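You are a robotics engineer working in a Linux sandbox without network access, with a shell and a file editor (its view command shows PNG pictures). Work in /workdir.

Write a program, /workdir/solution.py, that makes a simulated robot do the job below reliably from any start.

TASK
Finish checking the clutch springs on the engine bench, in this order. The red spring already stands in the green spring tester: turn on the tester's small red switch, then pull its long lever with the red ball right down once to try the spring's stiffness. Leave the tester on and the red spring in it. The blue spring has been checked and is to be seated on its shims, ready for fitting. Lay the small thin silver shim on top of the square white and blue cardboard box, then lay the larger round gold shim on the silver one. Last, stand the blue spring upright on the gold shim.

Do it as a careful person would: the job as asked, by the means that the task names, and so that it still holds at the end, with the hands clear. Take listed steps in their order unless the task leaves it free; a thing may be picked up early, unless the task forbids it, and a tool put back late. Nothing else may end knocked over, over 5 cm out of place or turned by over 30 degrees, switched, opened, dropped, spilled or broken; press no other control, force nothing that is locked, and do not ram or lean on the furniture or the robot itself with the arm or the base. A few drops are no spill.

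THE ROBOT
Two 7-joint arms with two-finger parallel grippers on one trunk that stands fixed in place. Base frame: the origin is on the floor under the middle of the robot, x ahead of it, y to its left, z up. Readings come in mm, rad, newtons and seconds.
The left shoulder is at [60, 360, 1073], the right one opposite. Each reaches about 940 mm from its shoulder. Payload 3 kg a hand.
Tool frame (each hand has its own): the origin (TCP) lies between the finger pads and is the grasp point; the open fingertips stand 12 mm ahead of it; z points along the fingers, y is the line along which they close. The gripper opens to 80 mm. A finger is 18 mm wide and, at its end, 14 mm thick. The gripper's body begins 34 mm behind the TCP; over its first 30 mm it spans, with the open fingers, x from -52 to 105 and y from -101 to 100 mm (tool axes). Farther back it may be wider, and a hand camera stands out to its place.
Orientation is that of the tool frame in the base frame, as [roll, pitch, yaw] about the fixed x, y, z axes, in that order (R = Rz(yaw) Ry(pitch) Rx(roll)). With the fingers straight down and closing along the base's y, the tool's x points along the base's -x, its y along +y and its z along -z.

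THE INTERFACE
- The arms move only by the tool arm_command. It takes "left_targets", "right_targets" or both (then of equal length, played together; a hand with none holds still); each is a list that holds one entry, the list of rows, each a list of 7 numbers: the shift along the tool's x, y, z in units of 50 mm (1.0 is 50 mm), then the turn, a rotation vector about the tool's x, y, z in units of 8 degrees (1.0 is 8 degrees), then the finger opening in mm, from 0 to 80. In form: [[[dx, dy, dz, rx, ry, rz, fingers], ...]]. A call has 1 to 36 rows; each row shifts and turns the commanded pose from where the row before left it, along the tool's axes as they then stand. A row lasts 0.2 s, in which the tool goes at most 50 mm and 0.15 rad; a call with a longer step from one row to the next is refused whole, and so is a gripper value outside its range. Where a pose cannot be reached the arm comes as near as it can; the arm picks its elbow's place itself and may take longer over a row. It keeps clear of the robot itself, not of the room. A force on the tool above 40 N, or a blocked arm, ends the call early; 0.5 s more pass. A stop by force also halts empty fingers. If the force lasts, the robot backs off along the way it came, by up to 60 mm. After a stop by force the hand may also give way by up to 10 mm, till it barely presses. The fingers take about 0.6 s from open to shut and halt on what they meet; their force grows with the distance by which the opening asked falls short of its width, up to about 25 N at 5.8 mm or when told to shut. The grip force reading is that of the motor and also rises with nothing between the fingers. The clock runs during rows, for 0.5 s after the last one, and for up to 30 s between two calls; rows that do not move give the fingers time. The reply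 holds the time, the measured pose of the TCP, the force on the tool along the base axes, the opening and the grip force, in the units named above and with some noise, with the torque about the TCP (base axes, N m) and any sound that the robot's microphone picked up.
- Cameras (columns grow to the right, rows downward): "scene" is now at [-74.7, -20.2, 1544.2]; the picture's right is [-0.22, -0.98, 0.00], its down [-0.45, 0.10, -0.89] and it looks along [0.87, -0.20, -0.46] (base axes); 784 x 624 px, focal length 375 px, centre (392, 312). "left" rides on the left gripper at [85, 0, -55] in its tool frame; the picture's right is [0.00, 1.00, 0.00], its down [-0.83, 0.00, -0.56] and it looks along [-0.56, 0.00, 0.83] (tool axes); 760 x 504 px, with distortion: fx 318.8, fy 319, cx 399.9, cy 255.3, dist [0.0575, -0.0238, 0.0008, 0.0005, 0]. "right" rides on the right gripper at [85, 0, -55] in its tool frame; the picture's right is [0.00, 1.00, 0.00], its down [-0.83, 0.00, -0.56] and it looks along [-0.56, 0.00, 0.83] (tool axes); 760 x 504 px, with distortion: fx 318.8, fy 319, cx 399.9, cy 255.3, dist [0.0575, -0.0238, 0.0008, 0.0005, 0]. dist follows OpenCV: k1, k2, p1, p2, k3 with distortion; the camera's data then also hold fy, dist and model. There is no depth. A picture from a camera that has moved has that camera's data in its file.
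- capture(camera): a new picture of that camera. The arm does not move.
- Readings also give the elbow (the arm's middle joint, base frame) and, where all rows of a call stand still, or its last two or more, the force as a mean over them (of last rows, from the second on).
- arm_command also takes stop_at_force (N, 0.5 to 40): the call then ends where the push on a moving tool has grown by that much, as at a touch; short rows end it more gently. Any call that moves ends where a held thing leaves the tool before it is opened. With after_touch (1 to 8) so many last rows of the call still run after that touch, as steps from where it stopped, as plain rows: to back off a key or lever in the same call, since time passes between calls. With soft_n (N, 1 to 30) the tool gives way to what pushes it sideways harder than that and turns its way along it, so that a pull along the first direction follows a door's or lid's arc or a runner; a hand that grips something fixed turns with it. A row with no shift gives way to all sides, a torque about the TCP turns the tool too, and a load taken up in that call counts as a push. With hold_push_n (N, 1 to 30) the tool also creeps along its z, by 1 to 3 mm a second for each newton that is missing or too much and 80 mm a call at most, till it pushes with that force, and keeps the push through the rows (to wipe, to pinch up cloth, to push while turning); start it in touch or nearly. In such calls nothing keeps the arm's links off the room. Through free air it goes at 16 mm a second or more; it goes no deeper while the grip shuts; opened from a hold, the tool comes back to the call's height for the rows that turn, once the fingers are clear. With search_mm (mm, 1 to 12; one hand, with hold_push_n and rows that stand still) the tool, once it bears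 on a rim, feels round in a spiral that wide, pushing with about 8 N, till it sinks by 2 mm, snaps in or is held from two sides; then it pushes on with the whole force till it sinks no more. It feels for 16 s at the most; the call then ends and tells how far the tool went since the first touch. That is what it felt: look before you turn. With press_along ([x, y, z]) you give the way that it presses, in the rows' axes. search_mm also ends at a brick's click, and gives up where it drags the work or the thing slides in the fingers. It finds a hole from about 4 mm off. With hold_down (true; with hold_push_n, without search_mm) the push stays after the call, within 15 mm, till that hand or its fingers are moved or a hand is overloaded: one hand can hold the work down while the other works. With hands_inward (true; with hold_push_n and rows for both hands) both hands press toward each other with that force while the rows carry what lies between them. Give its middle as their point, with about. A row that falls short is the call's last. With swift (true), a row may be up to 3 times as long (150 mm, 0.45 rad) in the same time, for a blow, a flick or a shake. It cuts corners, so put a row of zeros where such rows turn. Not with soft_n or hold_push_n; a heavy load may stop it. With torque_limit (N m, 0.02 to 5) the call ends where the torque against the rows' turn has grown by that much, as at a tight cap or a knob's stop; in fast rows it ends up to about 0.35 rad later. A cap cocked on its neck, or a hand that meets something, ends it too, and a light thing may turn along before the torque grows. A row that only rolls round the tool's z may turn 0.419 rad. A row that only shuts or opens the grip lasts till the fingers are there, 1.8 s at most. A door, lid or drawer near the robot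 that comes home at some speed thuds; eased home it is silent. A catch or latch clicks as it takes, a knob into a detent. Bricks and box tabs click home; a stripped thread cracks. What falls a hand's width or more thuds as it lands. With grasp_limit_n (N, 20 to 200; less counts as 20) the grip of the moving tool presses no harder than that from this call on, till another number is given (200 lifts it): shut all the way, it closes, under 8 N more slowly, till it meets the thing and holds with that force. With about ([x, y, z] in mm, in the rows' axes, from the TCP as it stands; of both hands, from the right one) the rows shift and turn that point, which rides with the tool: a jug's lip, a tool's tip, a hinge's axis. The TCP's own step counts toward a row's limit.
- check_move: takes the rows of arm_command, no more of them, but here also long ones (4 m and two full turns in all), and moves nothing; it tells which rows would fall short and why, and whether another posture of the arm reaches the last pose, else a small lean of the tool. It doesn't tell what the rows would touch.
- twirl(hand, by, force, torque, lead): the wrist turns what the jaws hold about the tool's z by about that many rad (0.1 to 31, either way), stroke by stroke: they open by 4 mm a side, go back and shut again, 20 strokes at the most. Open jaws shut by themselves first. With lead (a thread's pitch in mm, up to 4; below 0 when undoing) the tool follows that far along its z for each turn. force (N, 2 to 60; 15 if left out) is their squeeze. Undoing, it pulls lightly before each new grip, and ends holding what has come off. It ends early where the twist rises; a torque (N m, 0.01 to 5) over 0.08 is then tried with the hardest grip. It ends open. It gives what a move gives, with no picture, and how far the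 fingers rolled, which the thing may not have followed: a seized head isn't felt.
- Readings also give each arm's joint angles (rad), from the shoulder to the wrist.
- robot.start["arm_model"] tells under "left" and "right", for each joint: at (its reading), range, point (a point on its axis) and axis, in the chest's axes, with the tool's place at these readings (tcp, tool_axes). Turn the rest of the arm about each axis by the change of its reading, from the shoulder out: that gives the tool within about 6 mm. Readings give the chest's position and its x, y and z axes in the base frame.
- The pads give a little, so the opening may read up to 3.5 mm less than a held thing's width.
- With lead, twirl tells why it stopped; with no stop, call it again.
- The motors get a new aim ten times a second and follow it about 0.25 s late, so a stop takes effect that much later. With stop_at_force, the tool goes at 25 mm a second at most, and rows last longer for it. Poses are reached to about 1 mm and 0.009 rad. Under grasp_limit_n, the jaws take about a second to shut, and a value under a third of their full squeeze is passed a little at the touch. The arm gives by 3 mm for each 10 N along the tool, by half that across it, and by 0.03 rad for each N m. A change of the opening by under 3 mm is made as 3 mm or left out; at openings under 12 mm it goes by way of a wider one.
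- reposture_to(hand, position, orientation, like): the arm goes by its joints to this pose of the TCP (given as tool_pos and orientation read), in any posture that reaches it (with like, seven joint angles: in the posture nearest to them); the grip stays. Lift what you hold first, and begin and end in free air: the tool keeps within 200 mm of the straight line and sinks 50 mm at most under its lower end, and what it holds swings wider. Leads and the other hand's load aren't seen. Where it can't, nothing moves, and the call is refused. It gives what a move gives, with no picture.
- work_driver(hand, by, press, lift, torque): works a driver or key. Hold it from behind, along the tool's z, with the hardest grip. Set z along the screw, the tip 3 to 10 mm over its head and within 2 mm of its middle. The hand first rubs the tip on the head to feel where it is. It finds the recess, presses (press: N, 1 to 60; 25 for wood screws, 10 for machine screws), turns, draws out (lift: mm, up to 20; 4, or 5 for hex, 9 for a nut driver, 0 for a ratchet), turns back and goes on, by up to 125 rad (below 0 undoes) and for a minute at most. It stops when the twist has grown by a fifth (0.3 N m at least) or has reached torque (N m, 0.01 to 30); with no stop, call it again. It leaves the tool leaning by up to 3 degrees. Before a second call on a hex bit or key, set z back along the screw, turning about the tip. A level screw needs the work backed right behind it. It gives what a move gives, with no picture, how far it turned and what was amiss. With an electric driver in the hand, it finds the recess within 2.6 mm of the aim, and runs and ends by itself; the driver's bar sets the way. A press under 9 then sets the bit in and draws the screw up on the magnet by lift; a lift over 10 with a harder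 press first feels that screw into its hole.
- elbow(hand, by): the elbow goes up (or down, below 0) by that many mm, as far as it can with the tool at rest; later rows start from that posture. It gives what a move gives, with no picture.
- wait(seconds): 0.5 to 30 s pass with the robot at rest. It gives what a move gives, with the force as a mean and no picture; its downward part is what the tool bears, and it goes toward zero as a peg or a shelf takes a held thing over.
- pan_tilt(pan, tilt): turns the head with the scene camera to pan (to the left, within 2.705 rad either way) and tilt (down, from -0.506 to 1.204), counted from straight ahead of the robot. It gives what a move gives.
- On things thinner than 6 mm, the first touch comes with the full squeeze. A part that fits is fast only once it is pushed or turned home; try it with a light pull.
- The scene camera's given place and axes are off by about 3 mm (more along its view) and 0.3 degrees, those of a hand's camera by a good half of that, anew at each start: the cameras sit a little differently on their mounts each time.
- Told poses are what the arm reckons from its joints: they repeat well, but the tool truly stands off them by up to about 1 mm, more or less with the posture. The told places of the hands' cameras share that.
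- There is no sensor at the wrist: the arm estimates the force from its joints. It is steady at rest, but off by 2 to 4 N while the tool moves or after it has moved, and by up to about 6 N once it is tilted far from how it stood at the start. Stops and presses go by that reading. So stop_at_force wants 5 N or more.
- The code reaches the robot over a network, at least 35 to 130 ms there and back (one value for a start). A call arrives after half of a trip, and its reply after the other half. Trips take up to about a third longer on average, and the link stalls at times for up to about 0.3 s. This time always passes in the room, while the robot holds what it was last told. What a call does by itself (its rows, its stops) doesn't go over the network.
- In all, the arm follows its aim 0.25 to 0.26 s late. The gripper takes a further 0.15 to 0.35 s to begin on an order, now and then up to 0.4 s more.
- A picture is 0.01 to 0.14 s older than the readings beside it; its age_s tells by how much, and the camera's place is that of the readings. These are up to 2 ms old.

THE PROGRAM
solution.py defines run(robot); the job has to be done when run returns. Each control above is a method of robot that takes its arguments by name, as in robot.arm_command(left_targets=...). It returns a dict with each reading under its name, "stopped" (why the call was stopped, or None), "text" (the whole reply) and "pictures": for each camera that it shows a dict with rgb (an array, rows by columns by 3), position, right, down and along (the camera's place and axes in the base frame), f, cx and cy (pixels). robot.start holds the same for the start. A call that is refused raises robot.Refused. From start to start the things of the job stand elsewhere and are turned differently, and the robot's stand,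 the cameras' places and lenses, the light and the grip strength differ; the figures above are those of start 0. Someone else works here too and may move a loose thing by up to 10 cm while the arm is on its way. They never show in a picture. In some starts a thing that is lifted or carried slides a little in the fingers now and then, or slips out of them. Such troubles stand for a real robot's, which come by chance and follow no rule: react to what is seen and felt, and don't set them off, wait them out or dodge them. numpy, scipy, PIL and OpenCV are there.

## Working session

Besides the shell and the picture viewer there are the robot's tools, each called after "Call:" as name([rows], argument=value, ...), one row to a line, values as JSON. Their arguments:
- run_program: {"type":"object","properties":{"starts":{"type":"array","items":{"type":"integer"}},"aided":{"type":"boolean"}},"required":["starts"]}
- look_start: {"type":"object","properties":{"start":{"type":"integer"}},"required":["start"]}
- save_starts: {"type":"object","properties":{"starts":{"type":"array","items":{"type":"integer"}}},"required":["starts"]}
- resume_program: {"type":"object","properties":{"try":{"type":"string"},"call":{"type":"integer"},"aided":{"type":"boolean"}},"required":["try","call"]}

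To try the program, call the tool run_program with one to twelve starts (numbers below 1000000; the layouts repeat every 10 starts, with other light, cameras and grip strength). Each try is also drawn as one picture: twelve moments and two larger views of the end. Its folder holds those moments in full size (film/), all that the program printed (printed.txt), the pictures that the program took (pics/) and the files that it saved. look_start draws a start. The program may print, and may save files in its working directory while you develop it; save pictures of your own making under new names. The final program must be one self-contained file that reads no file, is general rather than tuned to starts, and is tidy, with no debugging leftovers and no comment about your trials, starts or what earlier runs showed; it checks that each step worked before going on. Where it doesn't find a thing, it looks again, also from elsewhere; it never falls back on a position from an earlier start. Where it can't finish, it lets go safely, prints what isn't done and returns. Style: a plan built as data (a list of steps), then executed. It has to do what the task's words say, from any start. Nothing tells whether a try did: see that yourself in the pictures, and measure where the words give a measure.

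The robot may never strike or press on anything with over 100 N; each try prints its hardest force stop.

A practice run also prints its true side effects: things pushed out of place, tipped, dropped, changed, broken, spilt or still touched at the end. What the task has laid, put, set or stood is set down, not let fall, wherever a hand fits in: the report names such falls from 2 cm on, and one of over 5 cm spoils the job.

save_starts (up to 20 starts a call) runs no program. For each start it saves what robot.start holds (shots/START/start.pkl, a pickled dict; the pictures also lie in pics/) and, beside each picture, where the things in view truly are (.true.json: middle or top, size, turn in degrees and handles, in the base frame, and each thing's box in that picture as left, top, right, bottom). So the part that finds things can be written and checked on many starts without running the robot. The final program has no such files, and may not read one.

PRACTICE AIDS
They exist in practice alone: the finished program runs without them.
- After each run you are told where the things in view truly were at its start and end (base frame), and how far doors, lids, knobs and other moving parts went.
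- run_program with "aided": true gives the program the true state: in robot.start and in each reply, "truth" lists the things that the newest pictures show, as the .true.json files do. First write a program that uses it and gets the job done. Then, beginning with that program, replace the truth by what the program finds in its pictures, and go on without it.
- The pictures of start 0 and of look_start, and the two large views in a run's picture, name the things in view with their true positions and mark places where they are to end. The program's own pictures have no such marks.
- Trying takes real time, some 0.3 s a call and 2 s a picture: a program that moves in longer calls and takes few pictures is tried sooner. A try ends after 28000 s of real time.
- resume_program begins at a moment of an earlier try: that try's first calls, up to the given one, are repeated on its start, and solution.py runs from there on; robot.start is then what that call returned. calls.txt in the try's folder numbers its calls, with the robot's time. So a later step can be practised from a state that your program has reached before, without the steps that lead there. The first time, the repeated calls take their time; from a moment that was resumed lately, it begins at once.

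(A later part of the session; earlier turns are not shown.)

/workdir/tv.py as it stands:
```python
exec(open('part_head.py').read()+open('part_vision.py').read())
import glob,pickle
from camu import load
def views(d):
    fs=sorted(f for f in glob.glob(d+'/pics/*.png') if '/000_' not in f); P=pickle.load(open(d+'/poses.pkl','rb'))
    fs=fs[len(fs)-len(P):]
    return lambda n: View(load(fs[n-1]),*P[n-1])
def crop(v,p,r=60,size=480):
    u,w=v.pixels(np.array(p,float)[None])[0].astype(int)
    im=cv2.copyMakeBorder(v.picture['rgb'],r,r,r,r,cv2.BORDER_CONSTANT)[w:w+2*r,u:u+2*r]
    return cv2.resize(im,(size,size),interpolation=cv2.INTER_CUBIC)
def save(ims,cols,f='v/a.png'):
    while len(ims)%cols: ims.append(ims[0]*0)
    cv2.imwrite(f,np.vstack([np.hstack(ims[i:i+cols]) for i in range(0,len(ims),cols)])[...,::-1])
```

```bash
cd /workdir && cat part_head.py part_arm.py part_run.py dbg.py build.sh
```

```text
"""Checks the red clutch spring on the tester and seats the blue spring on its shims.

The right arm works the tester and the left arm builds the stack; both find their way by the hand cameras.
Lengths are in mm, angles in degrees and forces in newtons, all in the robot's base frame.
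"""
from collections import namedtuple
from contextlib import suppress
from itertools import product, takewhile

import cv2
import numpy as np
from scipy.optimize import minimize
from scipy.spatial.transform import Rotation

# ------------------------------------------------------------------ sizes of the things

BENCH = 880.0
UP = np.array([0.0, 0.0, 1.0])

Thing = namedtuple("Thing", "name radius height colour")
BOX = Thing("box", 85.0, 50.0, "blue")
SILVER = Thing("silver shim", 12.0, 2.0, "grey")
GOLD = Thing("gold shim", 19.5, 6.0, "yellow")
SPRING = Thing("blue spring", 12.5, 50.0, "blue")
SILVER_LABEL, GOLD_HOLE = 7.0, 2.8

# Rectangles are (x0, x1, y0, y1). The box's origin is its middle; the tester's origin is on
# the bench under the root of its switch, with x running back into the tester.
BOX_TOP = (-85, 85, -85, 85)
BOX_BAND = (-85, -51, -85, 85)
BOX_BRAND = (-37, 69, 44, 63)
BOX_TEXT = [(-38, 73, 28, 32), (-36, 73, -9, 8), (19, 70, -74, -59)]
TESTER_BASE, TESTER_BASE_HEIGHT = (0, 200, -30, 130), 45.0
TESTER_COLUMN, TESTER_HEIGHT = (65, 200, -15, 90), 420.0
CABINET, CABINET_HEIGHT = (200, 400, 130, 900), 320.0  # at the back of the bench
MACHINE, MACHINE_HEIGHT = (0, 300, -400, -135), 300.0  # to the right of the tester
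WORK_AREA = (-210, -70, 0, 600)  # the front of the bench, where things may be set aside
SWITCH = np.array([0.0, 0.0, 22.0])
LEVER_PIVOT = np.array([120.0, 5.0, 200.0])
LEVER_LENGTH, LEVER_REST, BALL_RADIUS = 220.5, 15.0, 17.0

Place = namedtuple("Place", "origin yaw")
Sighting = namedtuple("Sighting", "centre axis score")


class Trouble(Exception):
    """A step cannot be completed."""


class Setback(Trouble):
    """An attempt has failed, but another one may succeed."""


def turn(axis, degrees):
    return Rotation.from_euler(axis, degrees, degrees=True).as_matrix()


def heading(degrees):
    return turn("z", degrees)[:, 0]


def bearing(vector):
    return np.degrees(np.arctan2(vector[1], vector[0]))


def at(point, z):
    return np.array([point[0], point[1], z])


def apart(a, b):
    """Horizontal distance between two points."""
    return np.hypot(a[0] - b[0], a[1] - b[1])


def to_base(place, points):
    return place.origin + np.asarray(points, float) @ turn("z", place.yaw).T


def to_local(place, points):
    return (np.asarray(points, float) - place.origin) @ turn("z", place.yaw)


def corners(rect, *heights):
    return np.array(list(product(rect[:2], rect[2:], heights)), float)


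def outside(rect, points):
    """Horizontal distance of points from a rectangle, below zero within it."""
    dx = np.maximum(rect[0] - points[..., 0], points[..., 0] - rect[1])
    dy = np.maximum(rect[2] - points[..., 1], points[..., 1] - rect[3])
    return np.hypot(np.maximum(dx, 0), np.maximum(dy, 0)) + np.minimum(np.maximum(dx, dy), 0)


def circle(centre, axis, radius, angles):
    """Points round an axis at a column of angles in radians."""
    u = np.cross(axis, [0.48, 0.6, 0.64])
    u /= np.linalg.norm(u)
    return centre + radius * (np.cos(angles) * u + np.sin(angles) * np.cross(axis, u))


def cylinder(centre, axis, radius, length):
    """Points on both rims of a cylinder."""
    rim = circle(centre, axis, radius, np.linspace(0, 2 * np.pi, 24, endpoint=False)[:, None])
    return np.vstack([rim - axis * length / 2, rim + axis * length / 2])


def grid(centre, half, step):
    """A level square of points; rows run along x and columns along y."""
    ticks = np.arange(-round(half / step), round(half / step) + 1) * step
    x, y = np.meshgrid(ticks, ticks, indexing="ij")
    return np.dstack([x, y, np.zeros_like(x)]) + centre



# ------------------------------------------------------------------ moving

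EASY_SPAN, FULL_SPAN = 700.0, 714.0  # from the shoulder to the wrist


def pose(point, yaw=0.0, lean=0.0, roll=0.0):
    """A pose of the tool: the fingers point down, leaning toward the yaw's heading, the camera behind."""
    return np.array([*point, yaw, lean, roll], float)


def axes(where):
    return turn("ZY", [where[3], -where[4]]) @ np.diag([-1.0, 1.0, -1.0]) @ turn("z", where[5])


def shifted(where, shift):
    return where + np.r_[shift, 0, 0, 0]


def raised(where, z):
    return pose(at(where, z), *where[3:])


def between(start, end, step):
    """Poses from just after one to another, a step or 7 degrees apart at the most."""
    change = end - start
    count = int(np.ceil(max(np.linalg.norm(change[:3]) / step, np.abs(change[3:]).sum() / 7, 1)))
    return [start + change * k / count for k in range(1, count + 1)]


def tip_depth(lean):
    """How far the lowest edge of the fingertips is below the TCP."""
    return 12 * np.cos(np.radians(lean)) + 9 * abs(np.sin(np.radians(lean)))


def pinch_offset(lean, thickness):
    """How far ahead of the TCP leaning fingertips, set on a top, take a flat thing most surely."""
    slope = np.radians(lean)
    lowest_edge = 12 * np.sin(slope) - 9 * np.cos(slope)
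    return lowest_edge + min(0.3 * thickness / max(np.tan(slope), 1e-3), 9)


def hand_points(opening):
    """Points on the fingers, body, camera and wrist, in the tool frame."""
    ring = np.linspace(0, 2 * np.pi, 12, endpoint=False)
    across = np.linspace(-102, 102, 18)
    points = [(x, side * (opening / 2 + out), z) for x, side in product((-9, 0, 9), (-1, 1))
              for out, z in ((0, 12), (14, 12), (17, -8), (27, -30))]
    points += [*product((-20, 0, 20), across, [-34]), *product((-32, 32), across, [-75])]
    points += [(85 + 19 * np.cos(a), y, -55 + 19 * np.sin(a)) for a in ring for y in (-14, 14)]
    points += [(52 * np.cos(a), 52 * np.sin(a), z) for a in ring for z in (-115, -180, -250)]
    return np.array(points, float)


class Obstacle(namedtuple("Obstacle", "place rect rounding top")):
    """An upright block on a rectangle, widened all round by its rounding."""

    def distance(self, points):
        return outside(self.rect, to_local(self.place, points)) - self.rounding


def post(centre, radius, top):
    return Obstacle(Place(centre, 0), (0, 0, 0, 0), radius, top)


def clearance(poses, opening, obstacles):
    """The least gap between the hand at these poses and the obstacles; height counts double."""
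    hand = hand_points(opening)
    points = np.vstack([where[:3] + hand @ axes(where).T for where in poses])
    return min(np.maximum(each.distance(points), 2 * (points[:, 2] - each.top)).min() for each in obstacles)


class Arm:
    """One arm, moved by absolute poses."""

    def __init__(self, robot, side):
        self.robot, self.side, self.reply = robot, side, robot.start
        self.sign = 1 if side == "left" else -1
        self.shoulder = np.array([60.0, 360.0 * self.sign, 1073.0])
        self.rest = pose([390, 450 * self.sign, 1260])
        self.opening = 80.0
        self.pose = pose(self.position)
        self.aim = (self.position, self.rotation)

    @property
    def position(self):
        return np.array(self.reply[self.side + "_tool_pos"], float)

    @property
    def rotation(self):
        return Rotation.from_euler("xyz", self.reply[self.side + "_orientation"]).as_matrix()

    @property
    def force(self):
        return np.array(self.reply[self.side + "_contact_force"], float)

    @property
    def width(self):
        return self.reply[self.side + "_width"]

    def azimuth(self, point):
        return bearing(point[:2] - self.shoulder[:2])

    def reaches(self, where, limit=EASY_SPAN):
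        """Whether the wrist is within a span from the shoulder and the hand's twist within its range."""
        along = axes(where)[:, 2]
        flange = where[:3] - 207 * along
        back = at(self.shoulder - flange, 0)
        back -= along * (back @ along)
        span = np.linalg.norm(flange + 88 * back / np.linalg.norm(back) - self.shoulder)
        return 280 < span < limit and -195 <= self.sign * (where[3] - self.azimuth(where)) <= 100

    def send(self, rows, **options):
        self.reply = self.robot.arm_command(**{self.side + "_targets": [rows]}, **options)

    def move(self, *stops, step=40.0, opening=None, loaded=False, **options):
        """Goes through the poses, a step to the row; False if it was stopped or fell short."""
        self.opening = self.opening if opening is None else opening
        way = [where for start, end in zip((self.pose, *stops), stops) for where in between(start, end, step)]
        way += way[-1:] * (step > 10)
        for first in range(0, len(way), 36):
            rows, (point, tool) = [], self.aim
            for where in way[first:first + 36]:
                twist = Rotation.from_matrix(tool.T @ axes(where)).as_rotvec(degrees=True)
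                rows.append(np.r_[tool.T @ (where[:3] - point) / 50, twist / 8, self.opening].tolist())
                point, tool = where[:3], axes(where)
            start = self.pose
            self.send(rows, **options)
            self.pose, self.aim = where, (point, tool)
            if self.reply["stopped"] or (not loaded and np.linalg.norm(self.position - point) > 5):
                self.resume_from([start, *way[first:first + 36]])
                return False
        if not loaded:
            error = Rotation.from_matrix(tool.T @ self.rotation).as_rotvec()
            self.aim = ((point + self.position) / 2, tool @ Rotation.from_rotvec(0.3 * error).as_matrix())
        return True

    def go(self, *stops, **options):
        """Moves through free air."""
        if not self.move(*stops, **options):
            raise Setback(self.reply["stopped"] or "the arm fell short of its goal")

    def park(self):
        self.move(raised(self.pose, max(self.pose[2], BENCH + 170)))
        self.go(shifted(raised(self.pose, self.rest[2] - 80), min(480 - self.pose[0], 0) * heading(0)), self.rest)

    def resume_from(self, way):
        """Takes up the measured pose after a move that ended somewhere along its way."""
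        def askew(where):
            return np.degrees(Rotation.from_matrix(axes(where).T @ self.rotation).magnitude())

        nearest = min(way, key=askew)
        self.pose = pose(self.position, *nearest[3:])
        self.aim = (self.position, self.rotation)
        if askew(nearest) > 4:
            self.straighten()

    def straighten(self):
        """Turns the tool in place to the orientation that it is meant to have."""
        twist = Rotation.from_matrix(self.rotation.T @ axes(self.pose)).as_rotvec(degrees=True)
        count = int(np.linalg.norm(twist) / 6) + 1
        self.send([np.r_[0, 0, 0, twist / count / 8, self.opening].tolist()] * count)
        self.aim = (self.aim[0], axes(self.pose))

    def grip(self, opening):
        self.opening = opening
        self.send([[0, 0, 0, 0, 0, 0, float(opening)]] * 2)
        return self.width

    def feel_down(self, expected):
        """Lowers the tool until it touches; returns how far above the expected height, or None if it does not."""
        stages = [(expected + 7, 5.0, 8.0), (expected - 12, 1.0, 5.0)]
        for depth, step, force in stages:
            if self.pose[2] > depth and not self.move(raised(self.pose, depth), step=step, stop_at_force=force):
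                break
        else:
            return None
        touched = self.position[2]
        if touched > expected + 2 and self.move(raised(self.pose, touched - 3), step=0.7, stop_at_force=5):
            return self.feel_down(expected)
        return self.position[2] - expected

    def look(self):
        picture = self.robot.capture(camera=self.side)["pictures"][self.side]
        return View(picture, self.position, self.rotation, self.width)


# ------------------------------------------------------------------ the job

Step = namedtuple("Step", "aim action arguments", defaults=[()])


def run(robot):
    left, right = Arm(robot, "left"), Arm(robot, "right")
    tester = Tester(right)
    stacker = Stacker([left, right], tester)
    plan = [
        Step("move the left hand out of the way", left.park),
        Step("find the spring tester", tester.find),
        Step("turn on the tester", tester.switch_on),
        Step("pull the tester's lever right down once", tester.pull_lever),
        Step("take the right hand clear", right.park),
        Step("find the box and the loose things", stacker.find_things),
        Step("lay the silver shim on the box", stacker.stack, (SILVER,)),
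        Step("lay the gold shim on the silver shim", stacker.stack, (GOLD,)),
        Step("stand the blue spring on the gold shim", stacker.stack, (SPRING,)),
        Step("take the hands clear", stacker.finish),
    ]
    for index, step in enumerate(plan):
        try:
            step.action(*step.arguments)
        except (Trouble, robot.Refused) as trouble:
            print(f"Stopped: {trouble}. Not done: " + "; ".join(later.aim for later in plan[index:]))
            with suppress(robot.Refused):
                stacker.finish()
            return
    print("The job is done.")


# ---- debug wrapper
import time as _time
np.set_printoptions(precision=1, suppress=True, linewidth=200)
_LOG = open('trace.txt', 'w')
def _fmt(v):
    if isinstance(v, Sighting): return 'S(%s %s %.2f)' % (v.centre.round(1), 'up' if v.axis[2] > .5 else round(bearing(v.axis)), v.score)
    if isinstance(v, Thing): return v.name
    if isinstance(v, View): return 'view%d' % v.n
    if isinstance(v, Place): return 'P(%s %.1f)' % (v.origin.round(1), v.yaw)
    if isinstance(v, (list, tuple)): return '[' + ','.join(_fmt(x) for x in v[:2]) + ']'
    if isinstance(v, (float, np.floating)): return '%.2f' % v
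    if callable(v): return 'f'
    return str(v)
def _wrap(owner, name, args=True):
    f = owner[name] if isinstance(owner, dict) else getattr(owner, name)
    def g(*a, **k):
        shown = a if isinstance(owner, dict) else a[1:]
        try:
            r = f(*a, **k)
        except Exception as e:
            print(name, 'raised', repr(e)[:150], file=_LOG, flush=True); raise
        print(name, ' '.join(_fmt(x) for x in shown) if args else '', '->', _fmt(r), file=_LOG, flush=True)
        return r
    if isinstance(owner, dict): owner[name] = g
    else: setattr(owner, name, g)
_N = [0]; _POSES = []
_look = Arm.look
def _look2(self):
    v = _look(self); _N[0] += 1; v.n = _N[0]
    _POSES.append((self.position, self.rotation, self.width))
    import pickle; pickle.dump(_POSES, open('poses.pkl', 'wb'))
    return v
Arm.look = _look2
for _n in ('recognise', 'see_held_spring', 'find_seat', 'plan_grasp', 'free_spot', 'inspect', 'touch_down', 'stand_up', 'tip_up', 'find_things'): _wrap(Stacker, _n)
for _n in ('feel_down', 'grip'): _wrap(Arm, _n)
for _n in ('press_down', 'is_on', 'measure'): _wrap(Tester, _n)
for _n in ('find_layout', 'find_shims', 'fit_coils'): _wrap(globals(), _n, False)
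_send = Arm.send
def _send2(self, rows, **o):
    _send(self, rows, **o)
    if self.side == 'right' and o.get('stop_at_force'):
        print('R', self.position, self.force, (self.reply['stopped'] or '')[:30], file=_LOG, flush=True)
    if self.reply['stopped'] and 'as much as was asked' not in self.reply['stopped']:
        print('STOP', self.position, self.reply['stopped'][:60] if 'left the tool' in self.reply['stopped'] else self.reply['stopped'][:200], file=_LOG, flush=True)
Arm.send = _send2
#!/bin/bash
cd /workdir; cat part_head.py part_vision.py part_arm.py part_job1.py part_job2.py part_run.py "$@" > solution.py; python3 -m pyflakes solution.py 2>/dev/null; python3 -c "import ast;ast.parse(open('solution.py').read())"
```

```bash
cd /workdir && for s in 60 61 62 63 65 66 69 84 87 78; do echo == $s; grep "^R\|^STOP\|^is_on\|press_down" runs/040_start$s/trace.txt | head -12; done; cat t_sw.py; ls runs/040_start66 runs/040_start66/pics | head -40; head -30 runs/040_start66/calls.txt
```

```text
== 60
R [ 710.  -217.   913.4] [ 1.4 -0.1 -1.5] 
R [ 710.1 -209.4  902.8] [ 1.1 -3.3  1.7] stopped in row 12 (right hand)
R [ 709.8 -236.   922.3] [0.1 0.8 3.1] stopped in row 23 (right hand)
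is_on  -> True
R [ 783.7 -213.8 1278. ] [-1.   0.9  2.6] 
press_down  -> [73.42,37.51]
== 61
R [ 709.2 -168.4  913.4] [-0.7  0.9  0.5] 
R [ 709.1 -159.5  901.9] [-1.7 -8.6  1.8] 
R [ 708.9 -186.4  922.6] [1.7 2.5 2.5] stopped in row 22 (right hand)
is_on  -> True
R [ 783.  -164.3 1278.6] [-0.9  0.   1.3] 
press_down  -> [73.60,32.24]
== 62
R [ 759.1 -166.7  913.2] [ 0.5  0.5 -0.8] 
R [ 759.3 -159.7  902.8] [ 0.3 -8.9  2.2] 
R [ 758.6 -186.7  922.9] [0.2 1.2 1.5] stopped in row 25 (right hand)
is_on  -> True
R [ 833.  -163.1 1278.2] [-0.7 -1.1 -2.5] 
press_down  -> [73.61,33.86]
== 63
R [ 710.3 -168.   913.7] [0.2 0.5 0.7] 
R [ 711.6 -160.   902. ] [ 0.  -4.5  0.5] stopped in row 13 (right hand)
R [ 710.4 -187.2  922.8] [-0.1  0.6  1.2] stopped in row 24 (right hand)
is_on  -> True
R [ 785.  -164.  1278.1] [5.2 2.1 0.8] 
press_down  -> [73.57,34.95]
== 65
R [ 709.2 -116.3  913.2] [-1.7  1.2  1.5] 
R [ 709.6 -109.7  902.5] [-0.2 -2.   1.8] stopped in row 13 (right hand)
R [ 709.7 -136.6  922.8] [-0.8  0.3  3.6] stopped in row 24 (right hand)
is_on  -> True
R [ 783.6 -113.3 1278. ] [-0.7 -0.6  1.9] 
press_down  -> [73.57,35.59]
== 66
R [ 760.3 -116.1  913. ] [-0.2  0.3 -1.7] 
R [ 760.7 -109.1  904.1] [ 0.8 -3.1  0.9] stopped in row 12 (right hand)
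R [ 759.  -133.3  922.6] [ 0.6 -1.2  0.6] stopped in row 21 (right hand)
is_on  -> True
R [ 833.6 -111.9 1278.6] [-1.8  0.3 -0.1] 
press_down  -> [73.28,31.59]
== 69
R [ 709.6 -117.7  913.6] [-1.1  0.   2.4] 
R [ 709.6 -108.9  901.7] [-2.1 -6.8  2.2] 
R [ 709.2 -136.8  922.5] [-1.5  0.9  3.3] stopped in row 21 (right hand)
is_on  -> True
R [ 783.2 -114.4 1278.4] [-3.8 -0.4  0.6] 
STOP [ 631.4 -114.  1073.5] stopped in row 2 (right hand): the force on the tool passed its limit at 40 N (the readings are from after the stop); the commanded pose is now the measured one
press_down  -> [70.69,25.67]
== 84
R [ 709.1 -166.2  913.5] [-1.2 -0.7  1.6] 
R [ 709.3 -159.4  903. ] [ 0.9 -3.2  1.2] stopped in row 13 (right hand)
R [ 708.7 -185.4  922.1] [-0.4  2.3  4.4] stopped in row 22 (right hand)
is_on  -> True
R [ 783.  -162.9 1277.5] [ 0.  -2.2  2.2] 
press_down  -> [73.55,35.60]
== 87
R [ 760.4 -167.7  913.6] [ 0.4 -3.   0.2] 
R [ 760.6 -159.5  902.7] [-1.9 -9.8  2.6] 
R [ 760.5 -186.   922.4] [0.6 0.  1. ] stopped in row 22 (right hand)
is_on  -> True
R [ 834.2 -164.8 1277.5] [ 1.3 -0.2  1.8] 
press_down  -> [73.71,37.93]
== 78
R [ 711.2 -217.   913.4] [ 1.  -0.7  1.8] 
R [ 711.  -209.4  902.6] [-0.8 -8.1  5.8] 
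R [ 710.5 -237.1  922.6] [-0.8  3.3  2.4] stopped in row 25 (right hand)
is_on  -> True
R [ 784.9 -214.2 1277.8] [-3.8  2.6  0.5] 
press_down  -> [73.55,34.09]
exec(open('tv.py').read())
import pickle,re,sys,json
truth={0:(718,-220),1:(718,-170),2:(768,-170),3:(718,-170),4:(718,-170),5:(718,-120),6:(768,-120),7:(768,-170),8:(718,-220),9:(718,-120)}
for d in sorted(glob.glob('runs/03[1256]_start*')):
    n=int(d.split('start')[1]); V=views(d)
    t=open(d+'/trace.txt').read()
    m=re.search(r'measure P\(\[(.*?)\] (.*?)\)',t); rough=Place(np.array(m[1].split(),float),float(m[2]))
    rows,org,yaws=[],[],[]
    for k,tw in zip((2,3,4),(35,-35,0)):
        v=V(k); o,a,ov=fit_switch(v,rough); rows.append(np.hstack([np.eye(2),turn('z',rough.yaw+tw)[:2,:2]])); org.append(o[:2]); yaws.append(square_up(v,rough))
    s=np.linalg.lstsq(np.vstack(rows),np.concatenate(org),rcond=None)[0]
    pl=Place(at(s,BENCH),np.median(yaws)); o,a,ov=fit_switch(V(5),pl)
    print(n,(s[:2]-truth[n%10]).round(1),s[2:].round(1),round(pl.yaw,1),'angle',round(a,1),round(ov,2),(o-pl.origin)[:2].round(1))
runs/040_start66:
calls.txt
film
film.png
pics
poses.pkl
printed.txt
solution.py
trace.txt

runs/040_start66/pics:
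000_left.json
000_left.png
000_right.json
000_right.png
000_scene.json
000_scene.png
005_right.json
005_right.png
007_right.json
007_right.png
010_right.json
010_right.png
012_right.json
012_right.png
022_right.json
022_right.png
028_right.json
028_right.png
062_right.json
062_right.png
069_left.json
069_left.png
071_left.json
071_left.png
074_left.json
074_left.png
077_left.json
077_left.png
079_left.json
1 1.1 s arm_command
2 4.8 s arm_command
3 6.8 s arm_command
4 7.0 s capture
5 11.0 s arm_command
6 11.2 s capture
7 14.2 s arm_command
8 14.4 s capture
9 16.4 s arm_command
10 16.6 s capture
11 17.8 s arm_command
12 19.9 s arm_command
13 22.9 s arm_command
14 24.7 s arm_command
15 29.6 s arm_command
16 31.2 s arm_command
17 32.5 s arm_command
18 32.6 s capture
19 34.8 s arm_command
20 37.1 s arm_command
21 40.5 s arm_command
22 40.6 s capture
23 42.2 s arm_command
24 44.3 s arm_command
25 50.4 s arm_command
26 58.3 s arm_command
27 61.9 s arm_command
28 62.9 s arm_command
29 63.9 s arm_command
30 65.0 s arm_command
```

```bash
cd /workdir && cat part_job2.py
```

```text
# ------------------------------------------------------------------ the stack

LAYERS = [SILVER, GOLD, SPRING]
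OPENING = {SILVER: 40.0, GOLD: 56.0, SPRING: 54.0}
NARROW, WIDE = 42.0, 74.0  # openings for the lying spring: across it, and askew where it lies against something
SURE_SCORE = {SILVER: 0.33, GOLD: 0.4, SPRING: 0.55}
TOLERANCE = {SILVER: 30.0, GOLD: 5.0, SPRING: 6.5}
LEANS = (0, 8, 15, 22)
SPRING_GRIP = 23.0  # the height of the TCP above what the spring rests on
CARRY_GAP = 14.0  # between a carried thing and the top of the stack
BENCH_GAP = 22.0  # between a carried thing and the bench
STACK_REACH = 795.0  # how far from the shoulder the stack should be at the most
TIPPING_LEANS = (-38.0, 25.3)  # of the hand, from the spring's lying to its point of balance
HELD_COILS_BIAS = 2.5  # how much too far from the camera the coils of a held spring seem
BENCH_SQUARE = ([620, 140], 440)
SURVEYS = [
    [(500, 420, 1150), (500, 170, 1150), (500, -80, 1150)],
    [(440, 480, 1090), (440, 290, 1090), (440, 100, 1090), (440, -90, 1090), (440, -250, 1110)],
    [(600, -20, 1090), (620, 170, 1090), (640, 360, 1090), (600, 550, 1110)],
]

Grasp = namedtuple("Grasp", "thing centre axis")  # centre and axis are in the tool frame


def standing(axis):
    return abs(axis[2]) > 0.5


def half_height(thing, axis):
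    return thing.height / 2 * abs(axis[2]) + thing.radius * np.hypot(*axis[:2])


def layer_below(thing):
    return LAYERS[LAYERS.index(thing) - 1] if thing is not LAYERS[0] else None


def seat_height(thing):
    """The height at which a layer of the stack rests."""
    return BENCH + BOX.height + sum(layer.height for layer in LAYERS[:LAYERS.index(thing)])


class Stacker:
    """Finds the box, the shims and the blue spring, and stacks them.

    The first arm does the stacking; the second one only brings it what is out of its reach.
    """

    def __init__(self, arms, tester):
        self.arms, self.arm, self.tester = arms, arms[0], tester
        self.box, self.overview, self.seen = None, [], {}
        self.grasp, self.failed_grasps = None, []
        self.doubted = None  # where a thing was last seen from afar, but then not from just above
        self.foot_side = np.zeros(3)  # a point toward which the foot of the spring is thought to point
        self.allowance = {thing: np.zeros(3) for thing in LAYERS}  # in the aim, for the misses so far

    # Planning the hand's poses.

    def obstacles(self, level, ignore=None):
        """What is known to rise above a level."""
        tester = self.tester.place
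        known = [Obstacle(tester, TESTER_BASE, 0, BENCH + TESTER_BASE_HEIGHT),
                 Obstacle(tester, TESTER_COLUMN, 20, BENCH + TESTER_HEIGHT),
                 Obstacle(tester, CABINET, 0, BENCH + CABINET_HEIGHT),
                 Obstacle(tester, MACHINE, 0, BENCH + MACHINE_HEIGHT)]
        if self.box:
            known.append(Obstacle(self.box, BOX_TOP, 0, BENCH + BOX.height))
        for thing, (centre, axis, _) in self.seen.items():
            if thing is not ignore:
                radius = thing.radius + 4 if standing(axis) else thing.height / 2 + 4
                known.append(post(centre, radius, centre[2] + half_height(thing, axis)))
        return [obstacle for obstacle in known if obstacle.top > level + 1]

    def stance(self, point, build, obstacles, opening=80.0, leans=LEANS, yaws=None, cost=lambda where: 0):
        """The best of the poses build(yaw, lean) at a point: in reach, clear of things and little turned."""
        azimuth, options = self.arm.azimuth(point), []
        for yaw, lean in product(azimuth + np.arange(-180, 181, 15) if yaws is None else yaws, leans):
            where = build(yaw, lean)
            above = shifted(where, 60 * UP)
            if self.arm.reaches(where, FULL_SPAN) and self.arm.reaches(above, FULL_SPAN):
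                effort = abs(yaw - azimuth) / 90 + abs(lean) / 20 + 2 * (not self.arm.reaches(above))
                squeeze = max(14 - clearance([where], opening, obstacles), 0) / 4
                options.append((effort + squeeze ** 2 + cost(where), where))
        if not options:
            raise Setback("a place is out of reach")
        return min(options, key=lambda option: option[0])[1]

    def holding(self, bottom, yaw, lean):
        """The pose that has the middle of the held thing's underside at a point."""
        thing, centre, axis = self.grasp
        where = pose(bottom, yaw, lean)
        return shifted(where, half_height(thing, axes(where) @ axis) * UP - axes(where) @ centre)

    def held_centre(self):
        return self.arm.position + self.arm.rotation @ self.grasp.centre

    def held_axis(self):
        return self.arm.rotation @ self.grasp.axis

    def cruise_height(self):
        """The hand's height on its way; what it holds goes just clear of the stack, so that it cannot fall far."""
        if not self.grasp:
            return BENCH + 102
        return self.holding((seat_height(self.grasp.thing) + CARRY_GAP) * UP, *self.arm.pose[3:5])[2]

    def travel(self, goal, **options):
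        """Goes to a pose, over the low things and round the tall ones; a load avoids the tester and the stack."""
        start, end = (raised(where, max(where[2], self.cruise_height())) for where in (self.arm.pose, goal))
        obstacles, zones = self.obstacles(BENCH + 70), []
        if self.grasp:
            zones = [post(centre, 33, 0) for centre, _, _ in self.seen.values() if apart(centre, start) > 33]
            zones.append(Obstacle(self.tester.place, TESTER_BASE, 35, 0))

        def room(via):
            way = np.array([start, *between(start, via, 15), *between(via, end, 15)])
            intrusion = sum(max(-zone.distance(way[:, :3]).min(), 0) for zone in zones)
            return min(clearance(way, 80, obstacles), 20), -intrusion

        vias = [shifted((start + end) / 2, -back * heading(0)) for back in (0, 70, 140)]
        vias += filter(self.arm.reaches, (shifted(end, 50 * heading(end[3] + side)) for side in (90, -90)))
        self.arm.go(start, max(vias, key=room), end, goal, step=30 if self.grasp else 40, **options)

    def take_arm(self, arm):
        if arm is not self.arm:
            self.arm.park()
            self.arm = arm

    # Finding things.

    def survey(self, stations):
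        """Looks over the whole bench and finds the box anew; what lies on the box goes with it if it has moved."""
        self.take_arm(self.arms[0])
        self.overview = []
        for station in sorted(stations, key=lambda station: apart(station, self.arm.pose)):
            self.travel(pose(station, 0, 8), opening=80)
            self.overview.append(self.arm.look())
        box = find_layout(self.overview, BOX_LAYOUT, *BENCH_SQUARE, range(0, 360, 5), 0.5)
        if box and self.box and apart(box.origin, self.box.origin) > 15:
            for thing, sighting in self.seen.items():
                if sighting.centre[2] > BENCH + BOX.height:
                    self.seen[thing] = sighting._replace(centre=to_base(box, to_local(self.box, sighting.centre)))
        self.box = box or self.box

    def find_things(self):
        for stations in SURVEYS:
            self.survey(stations)
            if self.box:
                for thing in LAYERS:
                    for sighting in self.candidates(thing)[:1]:
                        self.seen[thing] = sighting
                return
        raise Trouble("the box was not found")

    def level_at(self, thing, point):
        """The height of what would bear a thing at a point."""
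        below = self.seen.get(layer_below(thing))
        if outside(BOX_TOP, to_local(self.box, at(point, 0))) > 0:
            return BENCH
        return seat_height(thing) if below and apart(below.centre, point) < 16 else BENCH + BOX.height

    def sightings(self, thing, views, centre, half):
        """Where a thing may be within a square, on the bench, the box or the stack, the likeliest first."""
        points = grid(at(centre, 0), half, 10).reshape(-1, 3)
        levels, found = np.array([self.level_at(thing, point) for point in points]), []
        for level in set(levels):
            low, high = points[levels == level].min(axis=0), points[levels == level].max(axis=0)
            square = ((low + high) / 2, min((high - low).max() / 2 + 10, half))
            candidates = (find_springs(views, level, *square, self.box) if thing is SPRING
                          else find_shims(views, thing, level, *square))
            found += [sighting for sighting in candidates if abs(self.level_at(thing, sighting.centre) - level) < 10]
        return sorted(found, key=lambda sighting: -sighting.score)

    def candidates(self, thing):
        """The distinct sightings of a thing in the overview, leaving out those among the tall furnishings."""
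        found = []
        for sighting in self.sightings(thing, self.overview, *BENCH_SQUARE):
            in_the_open = all(tall.distance(sighting.centre) > 0 for tall in self.obstacles(BENCH + 150))
            if in_the_open and all(apart(sighting.centre, other.centre) > 30 for other in found):
                found.append(sighting)
        return found

    def recognise(self, thing, view, centre, half):
        """The sighting of a thing in a near view, or None if it is not surely there."""
        found = self.sightings(thing, [view], centre, half)
        if thing is SPRING:
            postures = {(standing(sighting.axis), round(sighting.centre[2])): sighting for sighting in reversed(found)}
            found = [refine_spring(view, self.box, sighting) for sighting in postures.values()]
        return max((sighting for sighting in found if sighting.score > SURE_SCORE[thing]),
                   key=lambda sighting: sighting.score, default=None)

    def guesses(self, thing):
        """Where to look for a thing: where it was last, then wherever new surveys suggest.

        Each place comes with a side to look from, as glare can hide a thing from any one side.
        """
        if thing in self.seen:
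            yield from product([self.seen.pop(thing).centre], (0, -60))
        for stations, side in zip(SURVEYS, (0, 60, -60)):
            self.survey(stations)
            for sighting in self.candidates(thing)[:4]:
                yield sighting.centre, side

    def look_down_on(self, thing, point, side):
        level = self.level_at(thing, point)
        able = [arm for arm in self.arms if arm.reaches(pose(at(point, level + 80), arm.azimuth(point), LEANS[-1]))]
        self.take_arm((able or self.arms)[0])
        local = to_local(self.box, point)
        outward = heading(self.box.yaw + 90 * round(bearing(local) / 90)) * (0 < outside(BOX_TOP, local) < 60)

        def cost(where):
            """From behind, the box hides what is beside it; from the front, its blue hides the spring."""
            from_behind = heading(where[3]) @ outward
            hidden = abs(from_behind) if thing is SPRING else max(from_behind, 0)
            return 4 * hidden + abs(where[3] - self.arm.azimuth(point) - side) / 45

        self.travel(self.stance(point, lambda yaw, lean: pose(at(point, level + 120) - 20 * heading(yaw), yaw, lean),
                                self.obstacles(level + 60), cost=cost), opening=80)
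        return self.arm.look()

    def locate(self, thing):
        """Finds a thing and returns a near view of it."""
        for point, side in self.guesses(thing):
            with suppress(Setback):
                for _ in range(2):
                    view = self.look_down_on(thing, point, side)
                    sighting = self.recognise(thing, view, point, 20) or self.recognise(thing, view, point, 120)
                    if not sighting:
                        break
                    if apart(sighting.centre, point) < 30:
                        self.seen[thing] = sighting
                        return view
                    point = sighting.centre
        raise Trouble(f"the {thing.name} was not found")

    def free_spot(self, lane=None):
        """The barest place nearby on the front of the bench, in reach of this arm and of the one that stacks.

        With a lane, the way along that yaw is free as well, and the hand can face both ways along it.
        """
        tester = self.tester.place
        points = grid(to_base(tester, [-140, 260, 0]), 380, 2.0)
        clutter = clutter_map(self.overview, points, 2.0)
        crowding = spread(clutter, 55) + 3 * spread(clutter, 28) + apart(points.T, self.arm.pose).T / 2000
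        for obstacle in self.obstacles(BENCH):
            crowding += ramp(-obstacle.distance(points), -130, -30)
            if lane is not None:
                for run in (100, 200):
                    crowding += 0.3 * ramp(-obstacle.distance(points + run * heading(lane)), -60, 0)
        if lane is not None:
            crowding[bearing((points - self.arm.shoulder).T).T < lane + 82] = np.inf
        crowding[outside(WORK_AREA, to_local(tester, points)) > 0] = np.inf
        for arm in (self.arm, self.arms[0]):
            crowding[np.linalg.norm((points - arm.shoulder)[..., :2], axis=2) > 720] = np.inf
        return points[np.unravel_index(crowding.argmin(), crowding.shape)]

    # Picking up and setting down.

    def plan_grasp(self, thing, view):
        """The pose in which to close the fingers, with room for them beside the thing, and their opening."""
        (centre, axis, _), opening = self.seen[thing], OPENING[thing]
        level = centre[2] - half_height(thing, axis)
        points = grid(at(centre, level), 110, 1.0)
        itself, = view.sample(points, view.cover([cylinder(centre, axis, thing.radius + 5, thing.height + 5)]))
        clutter = cv2.GaussianBlur(clutter_map([view], points, 1.0) * (1 - itself), (0, 0), 1.5) * (level < BENCH + 1)

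        def build(yaw, lean):
            if thing is SPRING:
                return pose(at(centre, level + SPRING_GRIP), yaw, lean)
            back = pinch_offset(lean, thing.height)
            return pose(at(centre, level + tip_depth(lean)) - back * heading(yaw), yaw, lean)

        def cost(where):
            x, y = np.abs(to_local(Place(where[:3], where[3]), points)[..., :2]).transpose(2, 0, 1)
            under_fingers = clutter[(x < 13) & (y > opening / 2 - 3) & (y < opening / 2 + 18)].mean()
            under_body = clutter[(x < 22) & (y < 104)].mean()
            failures = sum(np.cos(np.radians(2 * (where[3] - yaw))) ** 2 for yaw, _ in self.failed_grasps)
            return 40 * under_fingers + 3 * under_body + 3 * failures

        obstacles = self.obstacles(level, thing)
        if standing(axis):
            return self.stance(centre, build, obstacles, opening, self.leans_for(thing), cost=cost), opening
        across = self.stance(centre, build, obstacles, NARROW, yaws=bearing(axis) + np.arange(-360, 361, 180))
        if clearance([across], NARROW, obstacles) > 2 and len(self.failed_grasps) % 2 == 0:
            return across, NARROW
        yaws = self.box.yaw % 15 + np.arange(-240, 240, 15)
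        return self.stance(centre, build, obstacles, WIDE, yaws=yaws, cost=cost), WIDE

    def leans_for(self, thing):
        """The leans with which to grasp a layer so that its seat is in reach; the thin shim may be laid atilt."""
        if thing is SILVER:
            return LEANS
        arm, seat = self.arms[0], self.expected_seat(thing)
        azimuth = arm.azimuth(seat)
        viewpoint = seat + 100 * UP + 35 * heading(azimuth)
        return [lean for lean in LEANS if arm.reaches(pose(viewpoint, azimuth, lean))] or LEANS[-1:]

    def pick(self, thing):
        """Finds a thing, checks from just above that it is still there, and takes it."""
        where, opening = self.plan_grasp(thing, self.locate(thing))
        planned = self.seen[thing]
        hover = planned.centre[2] - half_height(thing, planned.axis) + 75
        self.travel(raised(where, hover), opening=opening)
        sighting = self.recognise(thing, self.arm.look(), planned.centre, 10)
        if sighting and apart(sighting.centre, planned.centre) < 9 and abs(sighting.axis @ planned.axis) > 0.95:
            self.seen[thing] = sighting if sighting.score > planned.score - 0.1 else planned
        elif self.doubted is None or apart(self.doubted, planned.centre) > 5:
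            self.doubted = planned.centre
            raise Setback(f"the {thing.name} is no longer where it was")
        where = shifted(where, at(self.seen[thing].centre - planned.centre, 0))
        self.arm.go(raised(where, hover - 5), step=8)
        self.reach_down(thing, where)
        self.close_on(thing)

    def reach_down(self, thing, where):
        """Lowers the open fingers round a thing; round a shim, till they touch what it lies on."""
        if thing is SPRING:
            gap = 0.0 if self.arm.move(where, step=5, stop_at_force=8) else self.arm.position[2] - where[2]
        else:
            gap = self.arm.feel_down(where[2]) or 0.0
        on_a_pad = gap < 20 and any(abs(gap - earlier) < 1 for _, earlier in self.failed_grasps)
        if gap > min(thing.height / 2 + 1.5, 6) and not on_a_pad:
            self.failed_grasps.append((where[3], gap))
            raise Setback(f"something is in the way beside the {thing.name}")

    def close_on(self, thing):
        """Shuts the fingers, checks the width of what they hold, and lifts it."""
        arm, (centre, axis, _) = self.arm, self.seen[thing]
        opening = arm.opening
        excess = arm.grip(0) - 2 * thing.radius
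        if excess < -5 or (standing(axis) and excess > (3.5 if len(self.failed_grasps) < 2 else 12)):
            self.failed_grasps.append((arm.pose[3], 0.0))
            arm.grip(opening)
            raise Setback(f"the fingers did not close squarely on the {thing.name}")
        if thing is not SPRING:
            centre = at(centre, max(centre[2], arm.position[2] - tip_depth(arm.pose[4]) + thing.height / 2))
        elif not standing(axis) and axis @ (centre - self.foot_side) < 0:
            axis = -axis
        self.grasp = Grasp(thing, arm.rotation.T @ (centre - arm.position) * [1, 0, 1], arm.rotation.T @ axis)
        self.failed_grasps, self.doubted = [], None
        del self.seen[thing]
        arm.go(shifted(arm.pose, 16 * UP), step=8)

    def let_go_of(self):
        """Notes where the held thing has left the fingers."""
        thing, centre, axis = self.grasp.thing, self.held_centre(), self.held_axis()
        self.grasp, self.seen[thing] = None, Sighting(centre, axis, 0.0)
        if thing is SPRING:
            self.foot_side = centre - 1000 * axis
        return thing

    def check_grasp(self):
        if self.grasp and self.arm.width < 2 * self.grasp.thing.radius - 6:
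            raise Setback(f"the {self.let_go_of().name} slipped out of the fingers")

    def see_held_spring(self, view):
        """Corrects where the spring is in the fingers by a view; returns whether it is seen at its old height."""
        tool, centre, axis = self.arm.rotation, self.held_centre(), self.held_axis()
        fits = [fit_coils(view, self.box, lambda p: (centre + at(tool @ at(p, 0), -slid), axis), [4, 1])
                for slid in (0, 10, 20, 30)]
        found = [fit for fit in fits if fit.score > 0.45 and apart(fit.centre, centre) < 14]
        if not found:
            return False
        shift = max(found, key=lambda fit: fit.score).centre + at(HELD_COILS_BIAS * tool[:, 0], 0) - centre
        self.grasp = self.grasp._replace(centre=self.grasp.centre + shift @ tool)
        return shift[2] > -5

    def carry(self, goal):
        """Takes the held thing to above a pose; as far as there is room, so low that a slip cannot overturn it."""
        arm, obstacles = self.arm, self.obstacles(BENCH)
        height = self.holding((BENCH + BENCH_GAP) * UP, *arm.pose[3:5])[2]
        way = [raised(where, height) for where in (arm.pose, *between(arm.pose, goal, 10))]
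        low = list(takewhile(lambda where: clearance([where], arm.width, obstacles) > 25, way))
        if low:
            arm.go(low[0], low[-1], step=30)
        if len(low) < len(way):
            if self.grasp.thing is SPRING and arm.pose[2] < height + 1:
                self.lift_spring()
            self.travel(raised(goal, self.cruise_height()))

    def lift_spring(self):
        """Raises the spring to the height of the stack; if it has slid in the fingers, it is set down instead."""
        arm = self.arm
        arm.go(raised(arm.pose, self.cruise_height()), step=20)
        self.check_grasp()
        if not self.see_held_spring(arm.look()):
            self.touch_down(self.holding(at(self.held_centre(), BENCH), *arm.pose[3:5]))
            if arm.position[2] > BENCH + SPRING_GRIP + 6:
                self.release()
                raise Setback("the spring has slid in the fingers")

    def touch_down(self, goal):
        """Lowers the held thing till it rests; returns how far it had slid down, or None if the height is not right."""
        height = max(self.arm.pose[2], goal[2] + 8)
        self.arm.go(raised(self.arm.pose, height), raised(goal, height), step=8)
        slid = self.arm.feel_down(goal[2])
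        self.check_grasp()
        if slid is None or slid > 0.7 * self.grasp.thing.height + 3.5:
            return None
        self.grasp = self.grasp._replace(centre=self.grasp.centre - slid * self.arm.rotation[2])
        return slid

    def release(self):
        self.arm.grip(max(OPENING[self.let_go_of()], self.arm.width + 14))
        self.arm.go(shifted(self.arm.pose, 20 * UP), shifted(self.arm.pose, 55 * UP), step=10)

    def set_aside(self, spot=None, yaws=None):
        """Sets the held thing down on a bare part of the bench."""
        spot = self.free_spot() if spot is None else spot
        goal = self.stance(spot, lambda yaw, lean: self.holding(spot, yaw, lean), self.obstacles(BENCH),
                           OPENING[self.grasp.thing], [self.arm.pose[4]], yaws)
        self.carry(goal)
        self.touch_down(goal)
        self.release()

    def stand_up(self):
        """Lays the fallen spring along the bench's edge where there is room, and tips it up."""
        arm, yaw = self.arm, self.tester.place.yaw - 90
        twist = yaw - bearing(self.held_axis())
        self.set_aside(self.free_spot(lane=yaw), arm.pose[3] + twist + np.array([-360, 0, 360]))
        sighting = self.recognise(SPRING, arm.look(), self.seen[SPRING].centre, 10)
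        if not sighting or abs(sighting.axis @ heading(yaw)) < 0.97:
            raise Setback("the fallen spring does not lie as it was laid")
        self.seen[SPRING] = sighting
        self.tip_up(yaw + (bearing(sighting.axis) - yaw + 90) % 180 - 90)

    def tip_up(self, yaw):
        """Raises the end of the lying spring that points along a yaw to the point of balance, and lets go.

        Its ends look alike, but it is heavier toward its foot. On that it rights itself; on its head it
        falls back and skids along the yaw, and the other end is raised next.
        """
        arm, centre, along = self.arm, self.seen[SPRING].centre, heading(yaw)
        where = pose(at(centre, BENCH + 17), yaw, TIPPING_LEANS[0])
        arm.go(raised(arm.pose, BENCH + 105), pose(at(where, BENCH + 105), yaw), raised(where, BENCH + 90),
               raised(where, BENCH + 55), opening=OPENING[SPRING])
        self.reach_down(SPRING, where)
        self.close_on(SPRING)
        balanced = self.holding(at(centre - SPRING.height / 2 * along, BENCH), yaw, TIPPING_LEANS[1])
        arm.go(shifted(balanced, 12 * UP), step=15)
        self.touch_down(balanced)
        self.release()
        arm.go(raised(arm.pose, BENCH + 105), pose(at(centre, BENCH + 120), yaw))
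        self.seen[SPRING], self.foot_side = Sighting(centre + 60 * along, -along, 0.0), centre + 1000 * along

    # Stacking.

    def expected_seat(self, thing):
        """Where a layer is to rest: on the one below, or on the box as near its middle as the arm allows."""
        arm, middle = self.arms[0], self.box.origin
        if layer_below(thing):
            return at(self.seen[layer_below(thing)].centre, seat_height(thing))
        too_far = np.clip(apart(middle, arm.shoulder) - STACK_REACH, 0, 45)
        return at(middle - too_far * heading(arm.azimuth(middle)), seat_height(thing))

    def find_seat(self, thing, view, expected):
        """The middle of what a layer is to rest on, or None if that is not in its place."""
        below = layer_below(thing)
        if not below:
            box = find_layout([view], BOX_LAYOUT, self.box.origin, 40, self.box.yaw + np.arange(-15, 16, 5), 0.3)
            return expected if box and apart(box.origin, self.box.origin) < 15 else None
        for sighting in find_shims([view], below, seat_height(below), expected, 10, mirroring=True):
            if sighting.score > 0.8 * SURE_SCORE[below] and apart(sighting.centre, expected) < 7:
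                return at(sighting.centre, expected[2])
        return None

    def set_on(self, seat, view):
        """Sets the held thing on a seat that is in the view with it; returns whether it came to rest there."""
        arm, thing = self.arm, self.grasp.thing
        rest = seat + half_height(thing, self.held_axis()) * UP + self.allowance[thing]
        if thing is SPRING:
            self.see_held_spring(view)
        slid = self.touch_down(shifted(arm.pose, rest - self.held_centre()))
        if thing is SPRING and slid is not None and slid > 1.5:
            self.see_held_spring(arm.look())
            slid = self.touch_down(shifted(arm.pose, at(rest - self.held_centre(), 0)))
        if slid is not None:
            self.release()
        return slid is not None

    def deliver(self, thing):
        """Brings the held thing to its seat and returns the seat; if that is not there, the layer below is done anew."""
        arm, below, expected = self.arm, layer_below(thing), self.expected_seat(thing)
        for beyond in (35, 25):
            self.carry(self.stance(
                expected, lambda yaw, lean: self.holding(expected + CARRY_GAP * UP + beyond * heading(yaw), yaw, lean),
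                self.obstacles(expected[2]), OPENING[thing], LEANS if thing is SILVER else [arm.pose[4]]))
            self.check_grasp()
            view = arm.look()
            seat = self.find_seat(thing, view, expected)
            if seat is not None and self.set_on(seat, view):
                return seat
        self.set_aside()
        self.survey(SURVEYS[0])
        if below:
            self.stack(below)
        raise Setback(f"what the {thing.name} is to rest on was not in its place")

    def inspect(self, thing, seat):
        """Checks that a layer rests on its seat, from a second side if the first leaves a doubt."""
        for twists in ([0], [-50, 50]):
            self.arm.go(self.stance(seat, lambda yaw, lean: pose(seat + 85 * UP - 10 * heading(yaw), yaw, lean),
                                    self.obstacles(seat[2] + 60), yaws=self.arm.pose[3] + twists))
            sighting = self.recognise(thing, self.arm.look(), seat, 10)
            if sighting and standing(sighting.axis) and apart(sighting.centre, seat) < TOLERANCE[thing]:
                self.seen[thing] = sighting
                return
        if sighting and standing(sighting.axis):
            self.allowance[thing] += at(seat - sighting.centre, 0) / 3
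        raise Setback(f"the {thing.name} is not well seated")

    def stack(self, thing):
        """Puts a layer on the stack, taking it up again until it is seen to rest there."""
        for _ in range(20):
            try:
                if not self.grasp:
                    self.pick(thing)
                if self.arm is not self.arms[0] or abs(self.grasp.axis[1]) > 0.2:
                    self.set_aside()
                elif thing is SPRING and self.held_axis()[2] < 0.95:
                    self.stand_up()
                else:
                    return self.inspect(thing, self.deliver(thing))
            except Setback as setback:
                print(f"Trying again: {setback}")
                self.recover()
        raise Trouble(f"the {thing.name} could not be put in its place")

    def recover(self):
        """Takes stock of the fingers and rises clear."""
        with suppress(Setback):
            self.check_grasp()
        height = self.cruise_height() if self.grasp else max(self.arm.pose[2] + 40, BENCH + 120)
        self.arm.move(raised(self.arm.pose, max(self.arm.pose[2], height)), step=15)

    def finish(self):
        """Sets down whatever is still held and takes both hands clear."""
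        for _ in range(3):
            with suppress(Setback):
                self.check_grasp()
                if self.grasp:
                    self.set_aside()
        for arm in self.arms:
            with suppress(Setback):
                arm.park()
```

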